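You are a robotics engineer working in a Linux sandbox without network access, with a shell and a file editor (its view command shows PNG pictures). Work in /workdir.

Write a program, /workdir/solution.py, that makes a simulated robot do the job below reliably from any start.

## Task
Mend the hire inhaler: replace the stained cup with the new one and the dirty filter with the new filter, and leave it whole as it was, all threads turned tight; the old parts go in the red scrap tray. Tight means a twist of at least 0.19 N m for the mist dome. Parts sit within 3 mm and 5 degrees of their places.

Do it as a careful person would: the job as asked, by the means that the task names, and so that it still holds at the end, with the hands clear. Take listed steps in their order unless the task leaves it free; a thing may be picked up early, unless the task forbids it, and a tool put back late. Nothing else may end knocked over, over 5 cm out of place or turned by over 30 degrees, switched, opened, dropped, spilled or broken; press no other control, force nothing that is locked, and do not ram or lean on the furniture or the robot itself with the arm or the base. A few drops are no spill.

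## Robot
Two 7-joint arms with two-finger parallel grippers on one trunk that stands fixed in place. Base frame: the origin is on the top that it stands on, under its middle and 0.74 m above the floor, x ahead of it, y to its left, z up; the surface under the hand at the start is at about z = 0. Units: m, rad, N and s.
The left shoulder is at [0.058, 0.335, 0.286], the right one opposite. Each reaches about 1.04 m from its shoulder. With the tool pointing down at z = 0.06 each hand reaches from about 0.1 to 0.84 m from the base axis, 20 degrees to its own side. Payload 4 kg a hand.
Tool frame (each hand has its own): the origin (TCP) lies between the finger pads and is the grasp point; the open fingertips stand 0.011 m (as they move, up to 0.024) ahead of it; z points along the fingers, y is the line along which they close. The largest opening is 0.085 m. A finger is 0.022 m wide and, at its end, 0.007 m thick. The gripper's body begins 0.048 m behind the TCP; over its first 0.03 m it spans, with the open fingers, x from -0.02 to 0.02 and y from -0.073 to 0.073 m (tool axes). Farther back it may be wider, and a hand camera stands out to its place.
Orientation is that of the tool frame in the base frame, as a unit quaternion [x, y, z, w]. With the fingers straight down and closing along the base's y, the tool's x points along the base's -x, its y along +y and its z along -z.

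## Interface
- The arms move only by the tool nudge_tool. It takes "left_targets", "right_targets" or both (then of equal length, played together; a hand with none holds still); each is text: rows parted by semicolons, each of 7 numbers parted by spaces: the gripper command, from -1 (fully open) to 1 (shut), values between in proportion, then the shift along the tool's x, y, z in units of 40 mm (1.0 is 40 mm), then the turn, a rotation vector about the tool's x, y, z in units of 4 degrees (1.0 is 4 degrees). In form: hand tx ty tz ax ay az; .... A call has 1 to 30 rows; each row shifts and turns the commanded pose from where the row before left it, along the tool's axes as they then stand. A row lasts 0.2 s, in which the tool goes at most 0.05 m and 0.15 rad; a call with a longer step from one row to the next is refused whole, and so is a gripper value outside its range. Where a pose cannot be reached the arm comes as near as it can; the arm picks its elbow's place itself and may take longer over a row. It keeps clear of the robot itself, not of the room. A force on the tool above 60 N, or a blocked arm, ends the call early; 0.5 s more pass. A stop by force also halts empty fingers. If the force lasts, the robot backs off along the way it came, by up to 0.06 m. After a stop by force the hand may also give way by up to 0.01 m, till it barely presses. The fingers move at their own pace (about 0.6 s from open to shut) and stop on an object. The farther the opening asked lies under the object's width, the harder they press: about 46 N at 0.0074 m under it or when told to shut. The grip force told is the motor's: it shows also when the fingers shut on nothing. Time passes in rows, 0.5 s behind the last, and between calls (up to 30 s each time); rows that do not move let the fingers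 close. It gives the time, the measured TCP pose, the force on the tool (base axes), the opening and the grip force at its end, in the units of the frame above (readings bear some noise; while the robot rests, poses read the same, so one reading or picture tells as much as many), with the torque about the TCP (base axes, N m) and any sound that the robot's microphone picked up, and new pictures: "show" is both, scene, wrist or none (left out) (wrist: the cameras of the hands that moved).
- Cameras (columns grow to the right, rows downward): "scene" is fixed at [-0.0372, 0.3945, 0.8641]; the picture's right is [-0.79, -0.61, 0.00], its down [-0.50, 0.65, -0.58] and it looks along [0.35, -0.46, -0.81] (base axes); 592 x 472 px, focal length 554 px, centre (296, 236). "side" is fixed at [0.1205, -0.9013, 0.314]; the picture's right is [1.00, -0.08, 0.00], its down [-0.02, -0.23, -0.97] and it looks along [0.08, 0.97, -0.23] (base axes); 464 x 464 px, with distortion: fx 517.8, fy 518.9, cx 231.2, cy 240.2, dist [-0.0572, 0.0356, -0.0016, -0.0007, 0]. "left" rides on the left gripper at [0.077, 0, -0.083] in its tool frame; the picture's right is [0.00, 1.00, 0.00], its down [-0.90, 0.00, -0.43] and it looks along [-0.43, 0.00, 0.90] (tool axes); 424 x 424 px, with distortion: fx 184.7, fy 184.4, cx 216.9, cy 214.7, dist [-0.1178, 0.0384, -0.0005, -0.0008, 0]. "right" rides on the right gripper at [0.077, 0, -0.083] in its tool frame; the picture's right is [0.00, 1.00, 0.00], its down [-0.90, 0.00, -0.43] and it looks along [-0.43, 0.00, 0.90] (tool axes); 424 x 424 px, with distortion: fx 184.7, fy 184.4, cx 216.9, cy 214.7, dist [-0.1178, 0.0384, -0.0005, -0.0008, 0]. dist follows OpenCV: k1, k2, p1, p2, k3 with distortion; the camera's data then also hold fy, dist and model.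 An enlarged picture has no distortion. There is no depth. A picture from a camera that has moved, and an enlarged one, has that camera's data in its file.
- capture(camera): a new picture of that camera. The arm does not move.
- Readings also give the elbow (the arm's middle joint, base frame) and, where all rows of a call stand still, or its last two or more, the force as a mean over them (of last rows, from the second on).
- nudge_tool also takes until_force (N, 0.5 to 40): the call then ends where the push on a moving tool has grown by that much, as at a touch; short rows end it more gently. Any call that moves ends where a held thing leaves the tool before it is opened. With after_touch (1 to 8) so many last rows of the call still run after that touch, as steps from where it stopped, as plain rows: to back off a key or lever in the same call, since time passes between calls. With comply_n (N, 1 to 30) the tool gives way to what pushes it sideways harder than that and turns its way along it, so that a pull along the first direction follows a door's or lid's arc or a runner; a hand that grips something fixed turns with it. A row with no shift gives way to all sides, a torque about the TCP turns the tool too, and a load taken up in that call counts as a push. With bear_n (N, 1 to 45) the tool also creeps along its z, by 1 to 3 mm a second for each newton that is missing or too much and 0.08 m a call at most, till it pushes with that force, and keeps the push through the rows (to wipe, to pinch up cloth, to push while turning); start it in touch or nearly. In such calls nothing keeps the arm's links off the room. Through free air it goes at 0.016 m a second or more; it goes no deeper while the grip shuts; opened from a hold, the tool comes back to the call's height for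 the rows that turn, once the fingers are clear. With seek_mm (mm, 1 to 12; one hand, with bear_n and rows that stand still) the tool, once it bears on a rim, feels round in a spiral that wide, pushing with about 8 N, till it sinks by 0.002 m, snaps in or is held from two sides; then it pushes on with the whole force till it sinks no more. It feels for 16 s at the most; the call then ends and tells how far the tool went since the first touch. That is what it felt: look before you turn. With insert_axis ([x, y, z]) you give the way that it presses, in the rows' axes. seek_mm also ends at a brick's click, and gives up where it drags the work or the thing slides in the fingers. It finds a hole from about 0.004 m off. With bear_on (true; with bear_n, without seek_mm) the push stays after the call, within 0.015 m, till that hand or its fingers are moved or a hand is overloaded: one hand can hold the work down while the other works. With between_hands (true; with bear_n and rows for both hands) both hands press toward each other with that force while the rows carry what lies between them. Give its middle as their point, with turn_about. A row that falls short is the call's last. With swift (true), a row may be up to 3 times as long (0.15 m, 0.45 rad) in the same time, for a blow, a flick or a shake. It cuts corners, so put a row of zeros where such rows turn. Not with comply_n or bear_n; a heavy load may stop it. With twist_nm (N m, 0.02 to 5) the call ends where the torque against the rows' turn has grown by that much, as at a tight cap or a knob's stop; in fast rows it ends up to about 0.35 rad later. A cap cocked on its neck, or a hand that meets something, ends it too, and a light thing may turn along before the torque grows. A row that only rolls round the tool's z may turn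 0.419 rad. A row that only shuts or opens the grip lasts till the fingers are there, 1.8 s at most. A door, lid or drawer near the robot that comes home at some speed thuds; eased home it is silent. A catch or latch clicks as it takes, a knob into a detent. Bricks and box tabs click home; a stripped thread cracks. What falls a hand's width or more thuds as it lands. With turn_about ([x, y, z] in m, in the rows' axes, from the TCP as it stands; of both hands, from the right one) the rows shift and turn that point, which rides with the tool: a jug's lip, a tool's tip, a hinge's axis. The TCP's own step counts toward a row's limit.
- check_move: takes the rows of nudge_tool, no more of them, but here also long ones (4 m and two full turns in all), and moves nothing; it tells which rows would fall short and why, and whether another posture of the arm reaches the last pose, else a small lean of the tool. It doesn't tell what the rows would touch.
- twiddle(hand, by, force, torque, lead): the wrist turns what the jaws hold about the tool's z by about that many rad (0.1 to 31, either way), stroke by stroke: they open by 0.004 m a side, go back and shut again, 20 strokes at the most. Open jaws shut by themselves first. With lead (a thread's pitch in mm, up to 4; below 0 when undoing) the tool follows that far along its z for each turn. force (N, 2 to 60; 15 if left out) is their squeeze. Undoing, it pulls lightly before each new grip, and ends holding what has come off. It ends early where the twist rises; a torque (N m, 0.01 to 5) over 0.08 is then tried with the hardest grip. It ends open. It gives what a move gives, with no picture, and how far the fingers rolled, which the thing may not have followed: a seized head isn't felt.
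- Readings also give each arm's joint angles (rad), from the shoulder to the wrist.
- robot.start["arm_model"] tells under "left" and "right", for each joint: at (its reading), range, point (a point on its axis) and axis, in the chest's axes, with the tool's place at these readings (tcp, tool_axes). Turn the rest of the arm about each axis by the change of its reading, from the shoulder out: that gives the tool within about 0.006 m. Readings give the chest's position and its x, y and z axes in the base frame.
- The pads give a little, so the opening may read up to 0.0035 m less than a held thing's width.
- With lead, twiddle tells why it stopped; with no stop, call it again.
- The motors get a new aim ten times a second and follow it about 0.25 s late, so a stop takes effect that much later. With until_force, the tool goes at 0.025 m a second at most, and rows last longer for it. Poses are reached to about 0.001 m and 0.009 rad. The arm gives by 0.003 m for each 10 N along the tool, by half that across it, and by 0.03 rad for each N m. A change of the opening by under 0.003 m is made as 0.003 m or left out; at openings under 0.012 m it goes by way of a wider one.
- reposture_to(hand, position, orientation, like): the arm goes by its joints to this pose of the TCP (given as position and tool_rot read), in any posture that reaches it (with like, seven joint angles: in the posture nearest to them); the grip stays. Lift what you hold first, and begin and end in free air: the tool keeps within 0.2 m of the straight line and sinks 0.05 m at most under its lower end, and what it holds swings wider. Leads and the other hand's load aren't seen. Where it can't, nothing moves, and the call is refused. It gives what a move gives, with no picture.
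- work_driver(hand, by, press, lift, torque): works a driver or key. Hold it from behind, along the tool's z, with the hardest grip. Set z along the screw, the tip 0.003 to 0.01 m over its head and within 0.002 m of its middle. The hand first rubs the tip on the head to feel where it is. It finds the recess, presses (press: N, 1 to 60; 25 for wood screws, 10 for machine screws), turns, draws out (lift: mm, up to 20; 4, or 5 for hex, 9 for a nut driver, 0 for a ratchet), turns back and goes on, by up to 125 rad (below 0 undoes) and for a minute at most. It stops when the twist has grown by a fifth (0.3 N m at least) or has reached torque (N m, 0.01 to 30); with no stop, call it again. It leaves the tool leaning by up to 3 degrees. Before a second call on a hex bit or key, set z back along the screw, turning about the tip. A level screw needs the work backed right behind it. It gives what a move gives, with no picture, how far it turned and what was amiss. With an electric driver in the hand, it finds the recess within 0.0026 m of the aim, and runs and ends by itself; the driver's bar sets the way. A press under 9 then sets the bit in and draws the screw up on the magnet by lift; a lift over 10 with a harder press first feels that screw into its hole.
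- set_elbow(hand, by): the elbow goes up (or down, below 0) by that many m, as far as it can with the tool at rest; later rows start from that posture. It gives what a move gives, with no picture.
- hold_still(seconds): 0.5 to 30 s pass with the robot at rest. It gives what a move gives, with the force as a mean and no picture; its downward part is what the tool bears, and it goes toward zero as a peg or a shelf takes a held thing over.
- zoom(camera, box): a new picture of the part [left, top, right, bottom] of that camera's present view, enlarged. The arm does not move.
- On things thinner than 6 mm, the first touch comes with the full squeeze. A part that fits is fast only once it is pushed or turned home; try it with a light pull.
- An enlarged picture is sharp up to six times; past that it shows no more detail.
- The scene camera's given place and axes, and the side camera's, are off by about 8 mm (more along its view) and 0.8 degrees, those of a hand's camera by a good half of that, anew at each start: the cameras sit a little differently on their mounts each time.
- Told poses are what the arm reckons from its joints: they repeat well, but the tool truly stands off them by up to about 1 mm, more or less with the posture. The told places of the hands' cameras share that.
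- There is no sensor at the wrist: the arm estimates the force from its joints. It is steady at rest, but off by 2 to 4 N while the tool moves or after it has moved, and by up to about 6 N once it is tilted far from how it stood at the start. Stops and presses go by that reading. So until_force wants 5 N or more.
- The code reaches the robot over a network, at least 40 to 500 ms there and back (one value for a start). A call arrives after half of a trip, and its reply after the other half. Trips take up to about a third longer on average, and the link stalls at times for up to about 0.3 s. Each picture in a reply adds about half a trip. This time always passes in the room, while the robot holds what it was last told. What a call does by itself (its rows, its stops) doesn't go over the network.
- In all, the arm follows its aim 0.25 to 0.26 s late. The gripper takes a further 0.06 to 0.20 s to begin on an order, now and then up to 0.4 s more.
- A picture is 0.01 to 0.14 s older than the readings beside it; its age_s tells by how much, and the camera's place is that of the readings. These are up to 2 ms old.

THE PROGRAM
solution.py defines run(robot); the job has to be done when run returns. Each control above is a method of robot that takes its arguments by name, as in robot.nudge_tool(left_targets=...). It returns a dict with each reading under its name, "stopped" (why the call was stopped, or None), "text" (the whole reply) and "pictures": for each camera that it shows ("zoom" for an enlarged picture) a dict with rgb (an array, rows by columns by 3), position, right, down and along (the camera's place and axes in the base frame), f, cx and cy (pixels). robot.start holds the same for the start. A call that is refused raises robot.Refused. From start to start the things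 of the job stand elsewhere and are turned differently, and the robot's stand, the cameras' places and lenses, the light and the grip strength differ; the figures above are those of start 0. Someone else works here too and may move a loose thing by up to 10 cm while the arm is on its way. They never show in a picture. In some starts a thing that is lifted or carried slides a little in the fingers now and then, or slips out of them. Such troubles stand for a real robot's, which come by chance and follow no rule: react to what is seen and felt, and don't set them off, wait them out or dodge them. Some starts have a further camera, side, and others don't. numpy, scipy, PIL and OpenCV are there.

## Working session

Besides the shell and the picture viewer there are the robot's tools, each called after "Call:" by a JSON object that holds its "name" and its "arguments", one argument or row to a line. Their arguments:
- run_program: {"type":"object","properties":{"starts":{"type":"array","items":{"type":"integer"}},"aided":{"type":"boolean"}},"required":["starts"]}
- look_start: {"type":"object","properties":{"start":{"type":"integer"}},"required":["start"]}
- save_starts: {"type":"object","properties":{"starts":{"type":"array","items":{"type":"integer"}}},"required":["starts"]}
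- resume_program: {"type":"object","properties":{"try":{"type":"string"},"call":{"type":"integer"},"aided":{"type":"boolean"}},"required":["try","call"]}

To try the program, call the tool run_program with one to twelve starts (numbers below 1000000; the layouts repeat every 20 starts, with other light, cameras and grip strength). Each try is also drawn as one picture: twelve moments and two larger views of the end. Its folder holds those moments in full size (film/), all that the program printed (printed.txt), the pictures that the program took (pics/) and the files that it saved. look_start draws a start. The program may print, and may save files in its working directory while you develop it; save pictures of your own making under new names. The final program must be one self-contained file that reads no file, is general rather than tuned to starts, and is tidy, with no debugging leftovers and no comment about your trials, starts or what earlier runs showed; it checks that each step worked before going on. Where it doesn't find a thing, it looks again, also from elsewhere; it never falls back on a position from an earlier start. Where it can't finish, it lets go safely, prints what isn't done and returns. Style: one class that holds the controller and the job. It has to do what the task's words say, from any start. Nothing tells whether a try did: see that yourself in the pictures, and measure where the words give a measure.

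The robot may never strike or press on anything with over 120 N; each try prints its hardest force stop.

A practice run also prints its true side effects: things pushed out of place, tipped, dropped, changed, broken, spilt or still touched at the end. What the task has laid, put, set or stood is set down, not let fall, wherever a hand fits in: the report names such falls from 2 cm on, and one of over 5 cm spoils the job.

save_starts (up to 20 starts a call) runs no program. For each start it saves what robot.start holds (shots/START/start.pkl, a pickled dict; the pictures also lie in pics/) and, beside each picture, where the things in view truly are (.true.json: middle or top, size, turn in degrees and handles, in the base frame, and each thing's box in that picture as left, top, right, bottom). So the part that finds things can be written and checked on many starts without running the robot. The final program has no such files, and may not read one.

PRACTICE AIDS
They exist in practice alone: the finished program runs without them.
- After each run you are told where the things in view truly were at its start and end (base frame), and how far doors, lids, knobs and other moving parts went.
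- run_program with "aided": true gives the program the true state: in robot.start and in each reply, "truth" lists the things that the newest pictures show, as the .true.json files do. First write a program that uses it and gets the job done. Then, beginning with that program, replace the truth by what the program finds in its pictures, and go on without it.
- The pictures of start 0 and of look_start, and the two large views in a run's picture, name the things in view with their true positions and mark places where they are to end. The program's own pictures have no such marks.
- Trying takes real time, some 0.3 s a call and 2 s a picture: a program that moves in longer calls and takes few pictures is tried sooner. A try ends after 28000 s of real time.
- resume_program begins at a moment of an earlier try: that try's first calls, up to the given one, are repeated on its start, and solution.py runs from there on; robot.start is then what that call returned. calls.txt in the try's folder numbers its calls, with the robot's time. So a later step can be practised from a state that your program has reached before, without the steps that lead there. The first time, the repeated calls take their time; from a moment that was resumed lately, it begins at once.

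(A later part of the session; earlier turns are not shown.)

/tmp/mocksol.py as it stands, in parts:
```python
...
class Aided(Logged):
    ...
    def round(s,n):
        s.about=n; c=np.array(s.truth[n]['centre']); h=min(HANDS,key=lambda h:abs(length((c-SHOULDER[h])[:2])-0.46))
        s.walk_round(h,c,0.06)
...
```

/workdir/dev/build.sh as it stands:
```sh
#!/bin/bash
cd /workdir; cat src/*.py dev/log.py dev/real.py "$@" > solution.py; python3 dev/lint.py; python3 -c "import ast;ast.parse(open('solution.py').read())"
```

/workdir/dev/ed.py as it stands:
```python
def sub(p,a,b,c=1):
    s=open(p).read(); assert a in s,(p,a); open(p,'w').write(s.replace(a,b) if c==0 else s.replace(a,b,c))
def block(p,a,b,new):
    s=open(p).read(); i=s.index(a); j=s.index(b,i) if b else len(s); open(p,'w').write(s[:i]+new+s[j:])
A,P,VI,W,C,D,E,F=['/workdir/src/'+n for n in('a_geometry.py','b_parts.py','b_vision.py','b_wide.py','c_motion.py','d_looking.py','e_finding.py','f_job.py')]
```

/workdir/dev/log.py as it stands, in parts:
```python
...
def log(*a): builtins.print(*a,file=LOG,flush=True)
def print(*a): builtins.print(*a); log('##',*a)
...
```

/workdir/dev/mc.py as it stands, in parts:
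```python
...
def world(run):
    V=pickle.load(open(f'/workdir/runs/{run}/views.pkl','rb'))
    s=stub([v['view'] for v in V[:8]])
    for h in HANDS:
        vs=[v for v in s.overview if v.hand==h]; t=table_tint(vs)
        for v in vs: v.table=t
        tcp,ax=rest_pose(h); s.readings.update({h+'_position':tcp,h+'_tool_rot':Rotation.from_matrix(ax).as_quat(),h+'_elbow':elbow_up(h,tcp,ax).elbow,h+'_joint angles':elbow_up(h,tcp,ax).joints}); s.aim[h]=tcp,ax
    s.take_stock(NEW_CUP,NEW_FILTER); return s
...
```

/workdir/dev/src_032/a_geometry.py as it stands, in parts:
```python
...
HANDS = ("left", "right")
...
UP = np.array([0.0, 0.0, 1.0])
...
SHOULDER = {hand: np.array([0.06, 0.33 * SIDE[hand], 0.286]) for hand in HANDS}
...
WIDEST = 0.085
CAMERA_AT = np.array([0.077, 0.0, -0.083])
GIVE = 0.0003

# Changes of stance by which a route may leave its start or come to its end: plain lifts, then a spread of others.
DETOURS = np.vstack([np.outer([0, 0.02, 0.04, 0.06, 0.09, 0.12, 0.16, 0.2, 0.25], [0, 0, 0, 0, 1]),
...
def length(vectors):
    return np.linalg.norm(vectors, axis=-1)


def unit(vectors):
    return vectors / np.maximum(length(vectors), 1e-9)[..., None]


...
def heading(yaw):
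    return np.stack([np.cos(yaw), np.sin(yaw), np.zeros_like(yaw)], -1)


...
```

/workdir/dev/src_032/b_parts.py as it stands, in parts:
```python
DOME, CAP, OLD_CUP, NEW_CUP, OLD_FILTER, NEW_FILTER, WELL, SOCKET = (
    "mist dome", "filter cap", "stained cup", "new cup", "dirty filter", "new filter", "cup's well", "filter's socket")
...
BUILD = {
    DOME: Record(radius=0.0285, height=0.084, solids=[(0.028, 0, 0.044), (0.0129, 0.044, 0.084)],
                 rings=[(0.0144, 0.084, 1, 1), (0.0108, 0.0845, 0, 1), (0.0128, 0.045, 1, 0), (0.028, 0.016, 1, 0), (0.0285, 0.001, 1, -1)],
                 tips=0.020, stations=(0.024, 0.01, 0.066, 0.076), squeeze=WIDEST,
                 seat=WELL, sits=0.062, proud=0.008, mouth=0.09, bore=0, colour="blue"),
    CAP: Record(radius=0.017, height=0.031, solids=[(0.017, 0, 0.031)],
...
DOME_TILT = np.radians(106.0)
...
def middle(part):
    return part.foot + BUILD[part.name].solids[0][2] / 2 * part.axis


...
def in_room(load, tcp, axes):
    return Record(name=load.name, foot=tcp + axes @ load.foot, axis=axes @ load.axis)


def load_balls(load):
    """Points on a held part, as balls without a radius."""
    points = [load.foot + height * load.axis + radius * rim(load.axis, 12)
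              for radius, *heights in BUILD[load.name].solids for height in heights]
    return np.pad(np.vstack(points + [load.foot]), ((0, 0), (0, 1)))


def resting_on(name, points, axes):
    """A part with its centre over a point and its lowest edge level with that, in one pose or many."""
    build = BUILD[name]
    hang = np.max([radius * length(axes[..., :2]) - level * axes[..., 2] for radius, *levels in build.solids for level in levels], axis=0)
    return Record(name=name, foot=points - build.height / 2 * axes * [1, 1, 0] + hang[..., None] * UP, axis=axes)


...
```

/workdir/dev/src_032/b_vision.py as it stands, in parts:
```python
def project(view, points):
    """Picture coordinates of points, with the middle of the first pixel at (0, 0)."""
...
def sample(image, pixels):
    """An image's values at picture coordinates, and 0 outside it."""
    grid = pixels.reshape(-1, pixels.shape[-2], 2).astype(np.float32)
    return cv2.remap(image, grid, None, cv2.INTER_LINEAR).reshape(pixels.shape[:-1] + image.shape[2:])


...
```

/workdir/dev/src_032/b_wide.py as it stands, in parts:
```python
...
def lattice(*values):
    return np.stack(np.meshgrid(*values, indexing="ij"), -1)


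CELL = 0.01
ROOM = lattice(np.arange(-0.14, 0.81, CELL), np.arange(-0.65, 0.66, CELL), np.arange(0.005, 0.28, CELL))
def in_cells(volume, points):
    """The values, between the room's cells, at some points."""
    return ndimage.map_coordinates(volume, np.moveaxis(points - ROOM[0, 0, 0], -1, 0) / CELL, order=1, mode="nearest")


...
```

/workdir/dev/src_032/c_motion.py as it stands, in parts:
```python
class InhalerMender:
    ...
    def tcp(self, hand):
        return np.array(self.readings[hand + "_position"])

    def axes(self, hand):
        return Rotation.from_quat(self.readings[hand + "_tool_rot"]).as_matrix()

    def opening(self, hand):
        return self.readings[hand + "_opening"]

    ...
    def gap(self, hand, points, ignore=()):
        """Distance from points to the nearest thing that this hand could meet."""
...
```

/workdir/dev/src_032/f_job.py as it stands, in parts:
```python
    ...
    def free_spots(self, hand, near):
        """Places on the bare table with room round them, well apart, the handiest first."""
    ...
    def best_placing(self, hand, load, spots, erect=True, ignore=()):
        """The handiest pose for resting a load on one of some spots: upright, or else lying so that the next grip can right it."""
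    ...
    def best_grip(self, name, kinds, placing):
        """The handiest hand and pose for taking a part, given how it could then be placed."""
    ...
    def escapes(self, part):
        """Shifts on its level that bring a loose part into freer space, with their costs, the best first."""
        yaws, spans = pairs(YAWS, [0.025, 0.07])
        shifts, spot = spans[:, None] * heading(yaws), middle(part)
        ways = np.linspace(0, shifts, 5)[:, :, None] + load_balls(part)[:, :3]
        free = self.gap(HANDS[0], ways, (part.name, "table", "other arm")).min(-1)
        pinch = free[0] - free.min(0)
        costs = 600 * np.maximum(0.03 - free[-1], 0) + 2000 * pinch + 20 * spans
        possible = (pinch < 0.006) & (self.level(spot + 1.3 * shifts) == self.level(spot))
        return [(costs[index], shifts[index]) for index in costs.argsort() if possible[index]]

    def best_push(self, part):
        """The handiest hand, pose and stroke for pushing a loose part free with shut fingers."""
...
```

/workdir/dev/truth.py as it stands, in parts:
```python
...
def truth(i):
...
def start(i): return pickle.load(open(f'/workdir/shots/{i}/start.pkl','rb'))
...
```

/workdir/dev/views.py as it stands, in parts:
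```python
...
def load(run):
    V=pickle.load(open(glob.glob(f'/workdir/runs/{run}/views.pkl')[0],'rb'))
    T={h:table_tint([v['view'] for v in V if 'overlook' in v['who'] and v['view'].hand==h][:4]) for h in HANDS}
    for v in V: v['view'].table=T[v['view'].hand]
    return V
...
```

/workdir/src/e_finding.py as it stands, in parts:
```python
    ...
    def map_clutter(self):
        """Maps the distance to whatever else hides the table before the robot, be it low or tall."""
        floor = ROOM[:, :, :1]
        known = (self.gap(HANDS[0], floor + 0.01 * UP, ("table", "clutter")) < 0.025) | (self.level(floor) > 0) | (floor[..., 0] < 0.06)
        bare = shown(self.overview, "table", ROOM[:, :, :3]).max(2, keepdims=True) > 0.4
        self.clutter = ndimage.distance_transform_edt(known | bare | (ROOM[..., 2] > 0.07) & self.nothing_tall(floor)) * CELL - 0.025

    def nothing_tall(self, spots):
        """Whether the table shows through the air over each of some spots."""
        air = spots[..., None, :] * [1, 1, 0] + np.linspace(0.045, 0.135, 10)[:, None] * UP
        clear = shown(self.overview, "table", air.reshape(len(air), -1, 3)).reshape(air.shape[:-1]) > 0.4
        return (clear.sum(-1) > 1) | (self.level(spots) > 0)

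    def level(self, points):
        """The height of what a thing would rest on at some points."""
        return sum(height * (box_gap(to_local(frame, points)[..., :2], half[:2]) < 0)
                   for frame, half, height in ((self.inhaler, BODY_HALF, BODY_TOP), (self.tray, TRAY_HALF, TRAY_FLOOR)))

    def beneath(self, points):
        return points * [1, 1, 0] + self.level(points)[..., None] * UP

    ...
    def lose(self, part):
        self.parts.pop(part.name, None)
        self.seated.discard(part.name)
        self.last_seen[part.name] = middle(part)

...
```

View /workdir/runs/032_start136/film.png

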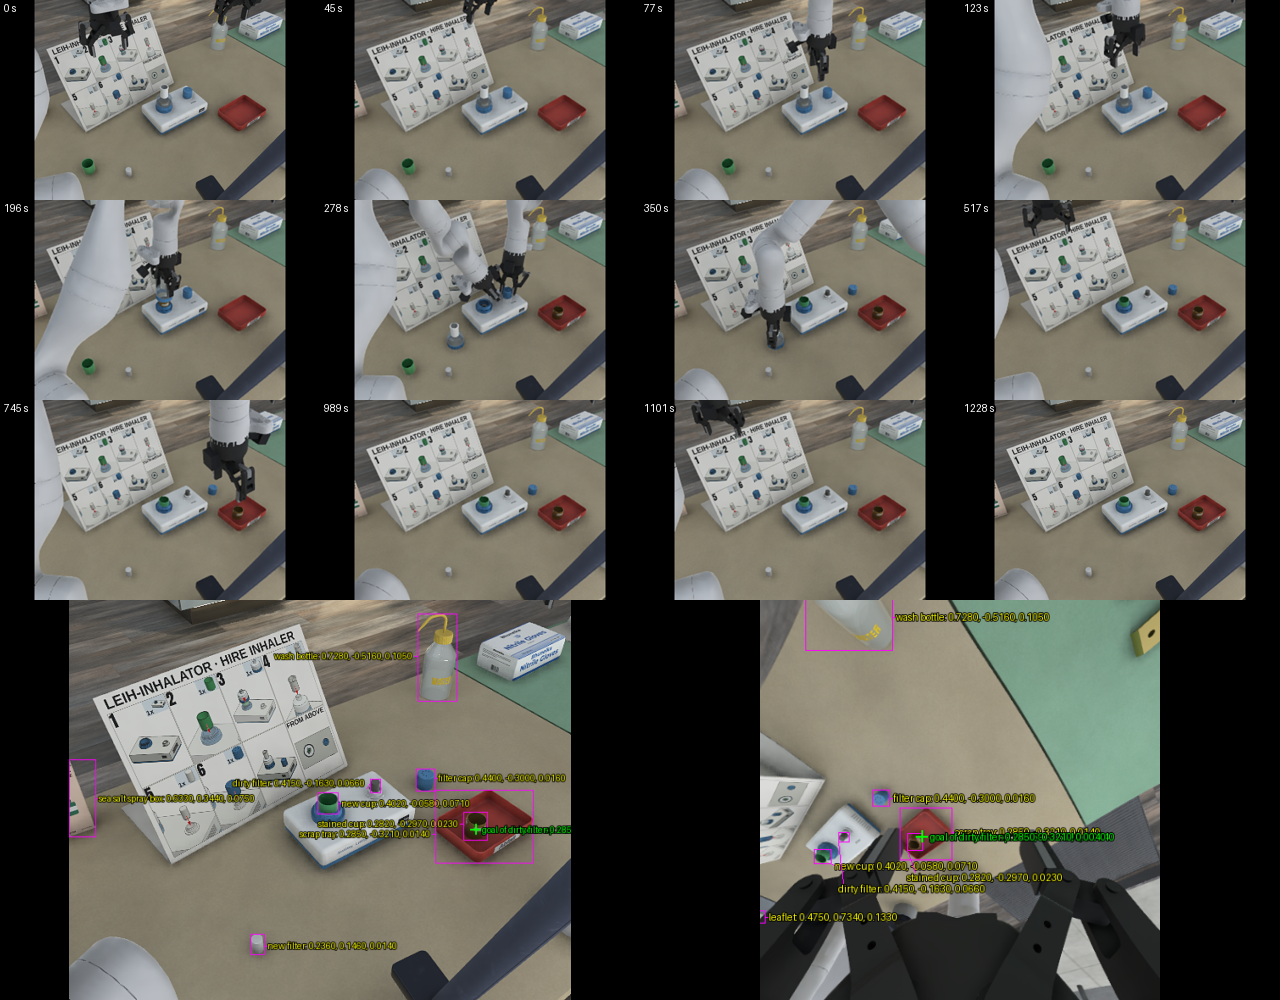

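```bash
cd /workdir/dev && cat > mc4.py <<'E'
from mc import *
rng=np.random.default_rng(int(sys.argv[1])); T=collections.Counter()
for run in sys.argv[2:]:
    s=world(run); base=copy.deepcopy(s.parts); base.pop(NEW_CUP)
    for k in range(24):
        name=(DOME,CAP,DOME,NEW_FILTER)[k%4]
        s.parts=copy.deepcopy(base); s.seated={DOME,CAP}-{name}
        while True:
            p=np.append(rng.uniform([0.0,-0.42],[0.3,0.42]),0); a=rng.uniform(-np.pi,np.pi)
            if k<4 and run=='033_start136': p=np.array([0.155,0.34,0])
            tilt=DOME_TILT if name==DOME else np.pi/2
            q=resting_on(name,s.beneath(p),np.cos(tilt)*UP+np.sin(tilt)*heading(np.float64(a)))
            if s.level(p)==0 and s.gap('left',load_balls(q)[:,:3],(name,'table','other arm')).min()>0 and (abs(p[1])>0.2 or p[0]<0.15): break
        hist=[]
        for push in range(4):
            s.parts[name]=q
            spots={h:s.free_spots(h,q.foot) for h in HANDS}
            grip=s.best_grip(name,other_grips,lambda h,l:s.best_placing(h,l,spots[h]))
            hist.append((middle(q)[:2]*100).round().astype(int).tolist())
            if grip.cost<np.inf: break
            b=s.best_push(q)
            if b.cost==np.inf: hist.append('nopush'); break
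            d=unit(b.stroke); tip=b.tcp+0.02*b.axes[:,2]+b.stroke
            q=Record(name=name,foot=q.foot+d*max((tip@d+0.007)-(load_balls(q)[:,:3]@d).min(),0),axis=q.axis)
        T[grip.cost<np.inf,push]+=1
        if push or grip.cost==np.inf: print(run,name,round(np.degrees(a)),hist,'OK' if grip.cost<np.inf else 'FAIL',flush=True)
print(T)
E
export OMP_NUM_THREADS=1; time (python3 mc4.py 0 033_start136 031_start202 > /tmp/a0 & python3 mc4.py 1 033_start136 031_start207 > /tmp/a1; wait); cat /tmp/a0 /tmp/a1
```

```text
033_start136 mist dome 83 [[15, 32], [15, 24]] OK
033_start136 filter cap 0 [[13, 38], [13, 41], [10, 40], 'nopush'] FAIL
031_start202 mist dome 99 [[15, 38], [16, 41], [13, 44], [11, 46]] FAIL
031_start202 mist dome 98 [[17, -43], [16, -46], [13, -46], [10, -48]] FAIL
031_start202 mist dome -157 [[7, -9], [10, -8]] OK
Counter({(np.True_, 0): 43, (np.True_, 1): 2, (False, 3): 2, (False, 2): 1})
033_start136 mist dome -128 [[17, 36], [18, 38], 'nopush'] FAIL
033_start136 filter cap 52 [[8, -41], [11, -43], 'nopush'] FAIL
033_start136 filter cap -45 [[21, -31], [18, -24]] OK
031_start207 filter cap 93 [[6, 41], [14, 42]] OK
031_start207 mist dome -77 [[14, 41], [14, 45], [12, 48], [9, 48]] FAIL
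Counter({(np.True_, 0): 43, (False, 1): 2, (np.True_, 1): 2, (False, 3): 1})
real	8m1.639s
user	15m5.645s
sys	0m2.173s
```

```bash
cd /workdir/dev && python3 - <<'E'
from ed import *
sub(F,'''        """Shifts on its level that bring a loose part into freer space, with their costs, the best first."""''','''        """Shifts on its level that bring a loose part into freer space and handier reach, with their costs, the best first."""''')
sub(F,'''2000 * pinch + 20 * spans
''','''2000 * pinch + 20 * spans + 100 * np.maximum(length(spot + shifts - HANDY_SPOT), 0.25)
''')
sub(A,'''GIVE = 0.0003
''','''GIVE = 0.0003
HANDY_SPOT = np.array([0.3, 0.0, 0.0])
''')
E
cat > mc5.py <<'E'
from mc import *
C=[('033_start136',CAP,0,13,38),('033_start136',DOME,-128,15.5,34),('033_start136',CAP,52,8,-41),('031_start202',DOME,99,15,40),('031_start202',DOME,98,17,-41),('031_start207',DOME,-77,14,39)]
for run,name,a,x,y in C[int(sys.argv[1])::2]:
        s=world(run); s.parts.pop(NEW_CUP); s.seated={DOME,CAP}-{name}; a=np.radians(a)
        tilt=DOME_TILT if name==DOME else np.pi/2
        q=resting_on(name,np.array([x,y,0])/100,np.cos(tilt)*UP+np.sin(tilt)*heading(np.float64(a)))
        hist=[]
        for push in range(4):
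            s.parts[name]=q
            spots={h:s.free_spots(h,q.foot) for h in HANDS}
            grip=s.best_grip(name,other_grips,lambda h,l:s.best_placing(h,l,spots[h]))
            hist.append((middle(q)[:2]*100).round().astype(int).tolist())
            if grip.cost<np.inf: break
            t=time.time(); b=s.best_push(q); hist.append('%.0fs'%(time.time()-t))
            if b.cost==np.inf: hist.append('nopush'); break
            hist.append(b.hand[0])
            d=unit(b.stroke); tip=b.tcp+0.02*b.axes[:,2]+b.stroke
            q=Record(name=name,foot=q.foot+d*max((tip@d+0.007)-(load_balls(q)[:,:3]@d).min(),0),axis=q.axis)
        print(run,name,round(np.degrees(a)),hist,'OK' if grip.cost<np.inf else 'FAIL',flush=True)
E
export OMP_NUM_THREADS=1; time (python3 mc5.py 0 > /tmp/a0 & python3 mc5.py 1  > /tmp/a1; wait); cat /tmp/a0 /tmp/a1
```

```text
033_start136 filter cap 0 [[13, 38]] OK
033_start136 filter cap 52 [[8, -41], '14s', 'r', [11, -42], '13s', 'l', [10, -45], '8s', 'nopush'] FAIL
031_start202 mist dome 98 [[17, -43], '11s', 'l', [18, -40], '7s', 'l', [19, -43], '4s', 'l', [22, -42]] OK
033_start136 mist dome -128 [[17, 36], '15s', 'r', [18, 38], '12s', 'nopush'] FAIL
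031_start202 mist dome 99 [[15, 38], '1s', 'l', [19, 32]] OK
031_start207 mist dome -77 [[14, 41], '12s', 'r', [14, 44], '12s', 'l', [12, 47], '7s', 'nopush'] FAIL
real	1m37.130s
user	3m5.217s
sys	0m2.982s
```

```bash
cd /workdir/dev && cat > t_map2.py <<'E'
from mc import *
import json
ims=[]
for run in ['033_start136','031_start207','031_start202','031_start209']:
    s=world(run)
    P=lattice(np.arange(0.8,-0.14,-0.004),np.arange(0.65,-0.65,-0.004),[0.])[:,:,0]
    S=np.array([sample(v.rgb,project(v,P)).astype(float) for v in s.overview]); S[S.max(-1)<45]=np.nan
    im=np.nan_to_num(np.nanmedian(S,0))
    for z,c in ((0.03,(255,0,255)),(0.15,(0,0,255))):
        m=in_cells(s.clutter,P+z*UP)<0; e=m^ndimage.binary_erosion(m); im[e]=c
    ims.append(cv2.resize(im.astype(np.uint8),None,fx=2,fy=2))
cv2.imwrite('/workdir/pics/map2.png',np.vstack([np.hstack(ims[:2]),np.hstack(ims[2:])])[...,::-1])
D={}
for f in glob.glob('/workdir/shots/*/pics/*.true.json')+glob.glob('/workdir/shots/*/*.true.json'):
    j=json.load(open(f))
    for t in (j if isinstance(j,list) else j.get('things',[])):
        if t['name'] not in BUILD and t['name'] not in('hire inhaler','scrap tray','mouthpiece') and 'centre' in t:
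            D[f.split('/')[3],t['name'],round(t['centre'][0],2)]=min(length((t['centre']-SHOULDER[h])[:2]) for h in HANDS),t['centre']
for k,v in sorted(D.items(),key=lambda kv:kv[1][0])[:12]: print(k,v)
E
OMP_NUM_THREADS=1 python3 t_map2.py 2>&1 | grep -v Warn
```

```text
  im=np.nan_to_num(np.nanmedian(S,0))
('13', 'sea salt spray box', 0.29) (np.float64(0.31434057962662093), [0.293, 0.541, 0.075])
('13', 'sea salt spray box', 0.24) (np.float64(0.335882419903156), [0.244, 0.611, 0.075])
('10', 'leaflet', 0.36) (np.float64(0.3483231258472512), [0.36, 0.153, 0.133])
('3', 'wash bottle', 0.46) (np.float64(0.41381759266614077), [0.463, -0.424, 0.105])
('13', 'leaflet', 0.46) (np.float64(0.44319070387362597), [0.457, 0.133, 0.133])
('18', 'sea salt spray box', 0.48) (np.float64(0.44658929678172987), [0.481, 0.479, 0.075])
('18', 'sea salt spray box', 0.46) (np.float64(0.45708314342141304), [0.455, 0.56, 0.075])
('7', 'sea salt spray box', 0.49) (np.float64(0.4634964940536228), [0.49, 0.503, 0.075])
('3', 'leaflet', 0.45) (np.float64(0.46513008932985617), [0.445, 0.069, 0.133])
('2', 'sea salt spray box', 0.48) (np.float64(0.46662404567274496), [0.483, 0.527, 0.075])
('3', 'sea salt spray box', 0.49) (np.float64(0.4725632232834036), [0.49, 0.526, 0.075])
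('2', 'leaflet', 0.51) (np.float64(0.4751105134597634), [0.507, 0.169, 0.133])
```

View /workdir/pics/map2.png

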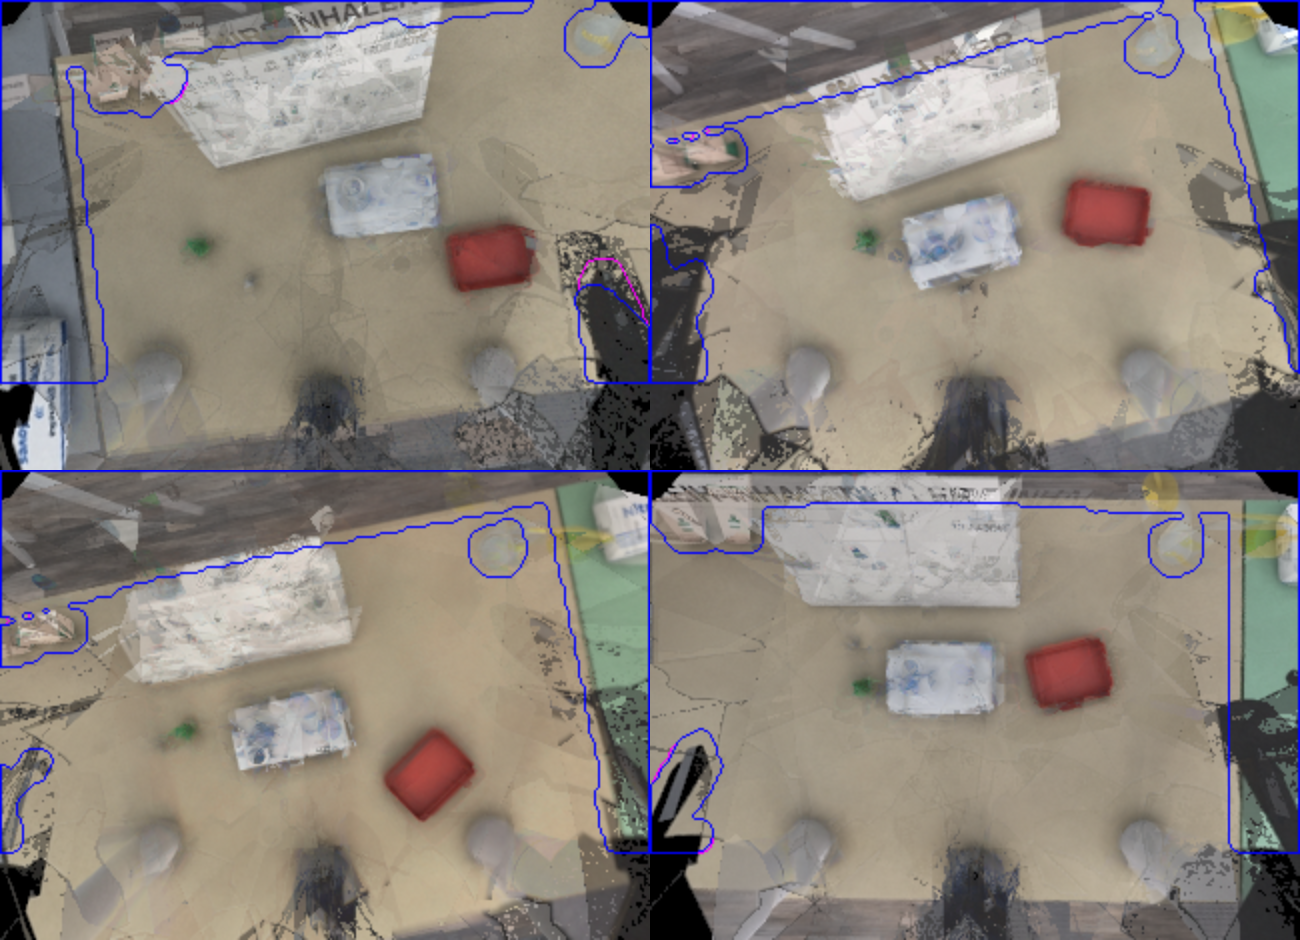

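```bash
cd /workdir/dev && python3 - <<'E'
from ed import *
sub(E,'''        """Maps the distance to whatever else hides the table before the robot, be it low or tall."""''','''        """Maps the distance to whatever else hides the table before the robot. Right by the arms' feet it counts as low."""''')
sub(E,'''        self.clutter = ndimage.distance_transform_edt(known | bare | (ROOM[..., 2] > 0.07) & self.nothing_tall(floor)) * CELL - 0.025
''','''        low = self.nothing_tall(floor) | np.any([length((floor - SHOULDER[hand])[..., :2]) < 0.25 for hand in HANDS], axis=0)
        self.clutter = ndimage.distance_transform_edt(known | bare | low & (ROOM[..., 2] > 0.07)) * CELL - 0.025
''')
E
export OMP_NUM_THREADS=1; time (python3 mc5.py 0 > /tmp/a0 & python3 mc5.py 1  > /tmp/a1; wait); cat /tmp/a0 /tmp/a1; python3 - <<'E'
import json,glob
for f in glob.glob('/workdir/shots/13/pics/*.true.json'):
    j=json.load(open(f))
    for t in (j if isinstance(j,list) else j.get('things',[])):
        if 'salt' in t['name']: print(t)
E
```

```text
033_start136 filter cap 0 [[13, 38]] OK
033_start136 filter cap 52 [[8, -41]] OK
031_start202 mist dome 98 [[17, -43], '12s', 'l', [18, -40], '7s', 'l', [19, -43], '4s', 'l', [22, -42]] OK
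033_start136 mist dome -128 [[17, 36], '15s', 'r', [18, 38], '12s', 'nopush'] FAIL
031_start202 mist dome 99 [[15, 38], '1s', 'l', [19, 32]] OK
031_start207 mist dome -77 [[14, 41], '9s', 'l', [17, 40]] OK
{'name': 'sea salt spray box', 'centre': [0.293, 0.541, 0.075], 'size': [0.053, 0.038, 0.15], 'yaw': -63.0, 'tilt': 0, 'foot_top_z': [0.0, 0.15]}
{'name': 'sea salt spray box', 'centre': [0.244, 0.611, 0.075], 'size': [0.053, 0.038, 0.15], 'yaw': -56.0, 'tilt': 0, 'foot_top_z': [0.0, 0.15]}
{'name': 'sea salt spray box', 'centre': [0.293, 0.541, 0.075], 'size': [0.053, 0.038, 0.15], 'yaw': -63.0, 'tilt': 0, 'foot_top_z': [0.0, 0.15], 'box': [258, 54, 283, 121]}
{'name': 'sea salt spray box', 'centre': [0.244, 0.611, 0.075], 'size': [0.053, 0.038, 0.15], 'yaw': -56.0, 'tilt': 0, 'foot_top_z': [0.0, 0.15], 'box': [237, 43, 261, 108]}
{'name': 'sea salt spray box', 'centre': [0.293, 0.541, 0.075], 'size': [0.053, 0.038, 0.15], 'yaw': -63.0, 'tilt': 0, 'foot_top_z': [0.0, 0.15]}
{'name': 'sea salt spray box', 'centre': [0.244, 0.611, 0.075], 'size': [0.053, 0.038, 0.15], 'yaw': -56.0, 'tilt': 0, 'foot_top_z': [0.0, 0.15]}
{'name': 'sea salt spray box', 'centre': [0.293, 0.541, 0.075], 'size': [0.053, 0.038, 0.15], 'yaw': -63.0, 'tilt': 0, 'foot_top_z': [0.0, 0.15], 'box': [307, 28, 427, 111]}
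{'name': 'sea salt spray box', 'centre': [0.244, 0.611, 0.075], 'size': [0.053, 0.038, 0.15], 'yaw': -56.0, 'tilt': 0, 'foot_top_z': [0.0, 0.15], 'box': [350, -12, 458, 68]}
real	1m17.476s
user	2m13.635s
sys	0m2.957s
```

```bash
cd /workdir/dev && python3 - <<'E'
from ed import *
sub(E,'''before the robot. Right by the arms' feet it counts as low."""''','''before the robot, low or tall. The arms' feet stand in a free bowl."""''')
block(E,"        low = self.nothing_tall(floor) |","    def nothing_tall",'''        from_feet = np.min([length((floor - SHOULDER[hand])[..., :2]) for hand in HANDS], axis=0)
        over = (ROOM[..., 2] > 0.07) & self.nothing_tall(floor) | (from_feet < np.minimum(ROOM[..., 2] + 0.18, 0.27))
        self.clutter = ndimage.distance_transform_edt(known | bare | over) * CELL - 0.025

''')
E
sed -i "s/^C=\[.*/C=[('033_start136',DOME,a,x,y) for a,x,y in((-128,15.5,34),(0,15.5,34),(40,15.5,34),(180,15.5,34),(-60,15.5,34),(120,15.5,34),(-128,16.7,37.7),(83,16.7,37.7))]/" mc5.py
export OMP_NUM_THREADS=1; time (python3 mc5.py 0 > /tmp/a0 & python3 mc5.py 1  > /tmp/a1; wait); cat /tmp/a0 /tmp/a1
```

```text
033_start136 mist dome -128 [[17, 36], '4s', 'r', [19, 28]] OK
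033_start136 mist dome 40 [[14, 33], '3s', 'l', [15, 25]] OK
033_start136 mist dome -60 [[15, 36]] OK
033_start136 mist dome -128 [[18, 39], '6s', 'r', [23, 33]] OK
033_start136 mist dome 0 [[14, 34]] OK
033_start136 mist dome 180 [[17, 34]] OK
033_start136 mist dome 120 [[16, 32]] OK
033_start136 mist dome 83 [[16, 36], '6s', 'r', [18, 28]] OK
real	1m20.105s
user	2m21.827s
sys	0m3.496s
```

```bash
cd /workdir/dev && cat > drop2.py <<'E'


class Real(Logged):
    """Lets parts go at random moments other than in travel, to practise the recovery."""
    def __init__(s,robot):
        super().__init__(robot)
        s.rng=np.random.default_rng(int(abs(robot.start['left_position'][0])*1e4)+int(robot.start['pictures']['left']['rgb'].sum())%1000)
        s.todo=list(s.rng.choice(DROPS,NDROP,replace=False,p=[0.26,0.2,0.06,0.16,0.06,0.26]))
    def follow(s,hand,tcps,axes,**o):
        load=s.held[hand]; names=[f.name for f in traceback.extract_stack() if f.name in dir(InhalerMender)]
        if load and load.name in s.todo and 'travel' not in names and s.rng.random()<{DOME:0.04,CAP:0.07}.get(load.name,0.25)*(3 if 'insert' in names else 1)*(0.3 if 'comes_off' in names else 1):
            s.todo.remove(load.name); was=s.asked[hand]; s.held[hand]=None; t,a=s.aim[hand]
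            s.asked[hand]=min(WIDEST,2*BUILD[load.name].radius+0.01)
            super().follow(hand,[t]*2,[a]*2); print('DROP',load.name,s.tcp(hand),'/'.join(names[2:-1]))
            s.asked[hand]=was; s.held[hand]=None
            s.fallen|={load.name}-s.seated; s.lose(in_room(load,s.tcp(hand),s.axes(hand))); s.asked[hand]=s.opening(hand)
            raise RuntimeError(f'the {load.name} slipped out of the fingers')
        return super().follow(hand,tcps,axes,**o)
    def find(s,name):
        lost=name not in s.parts
        try: return super().find(name)
        finally:
            if lost:
                t=s.truth.get(name); p=s.parts.get(name)
                log('## FOUND',name,name in s.seated,p and ((p.foot+(0.028 if name==DOME else BUILD[name].height/2)*p.axis).round(3),p.axis.round(2)),'true',t and (t['centre'],t['tilt']))
DROPS=[DOME,CAP,OLD_CUP,NEW_CUP,OLD_FILTER,NEW_FILTER]; NDROP=4
E
./build.sh dev/drop2.py
```

```text
unused run
```

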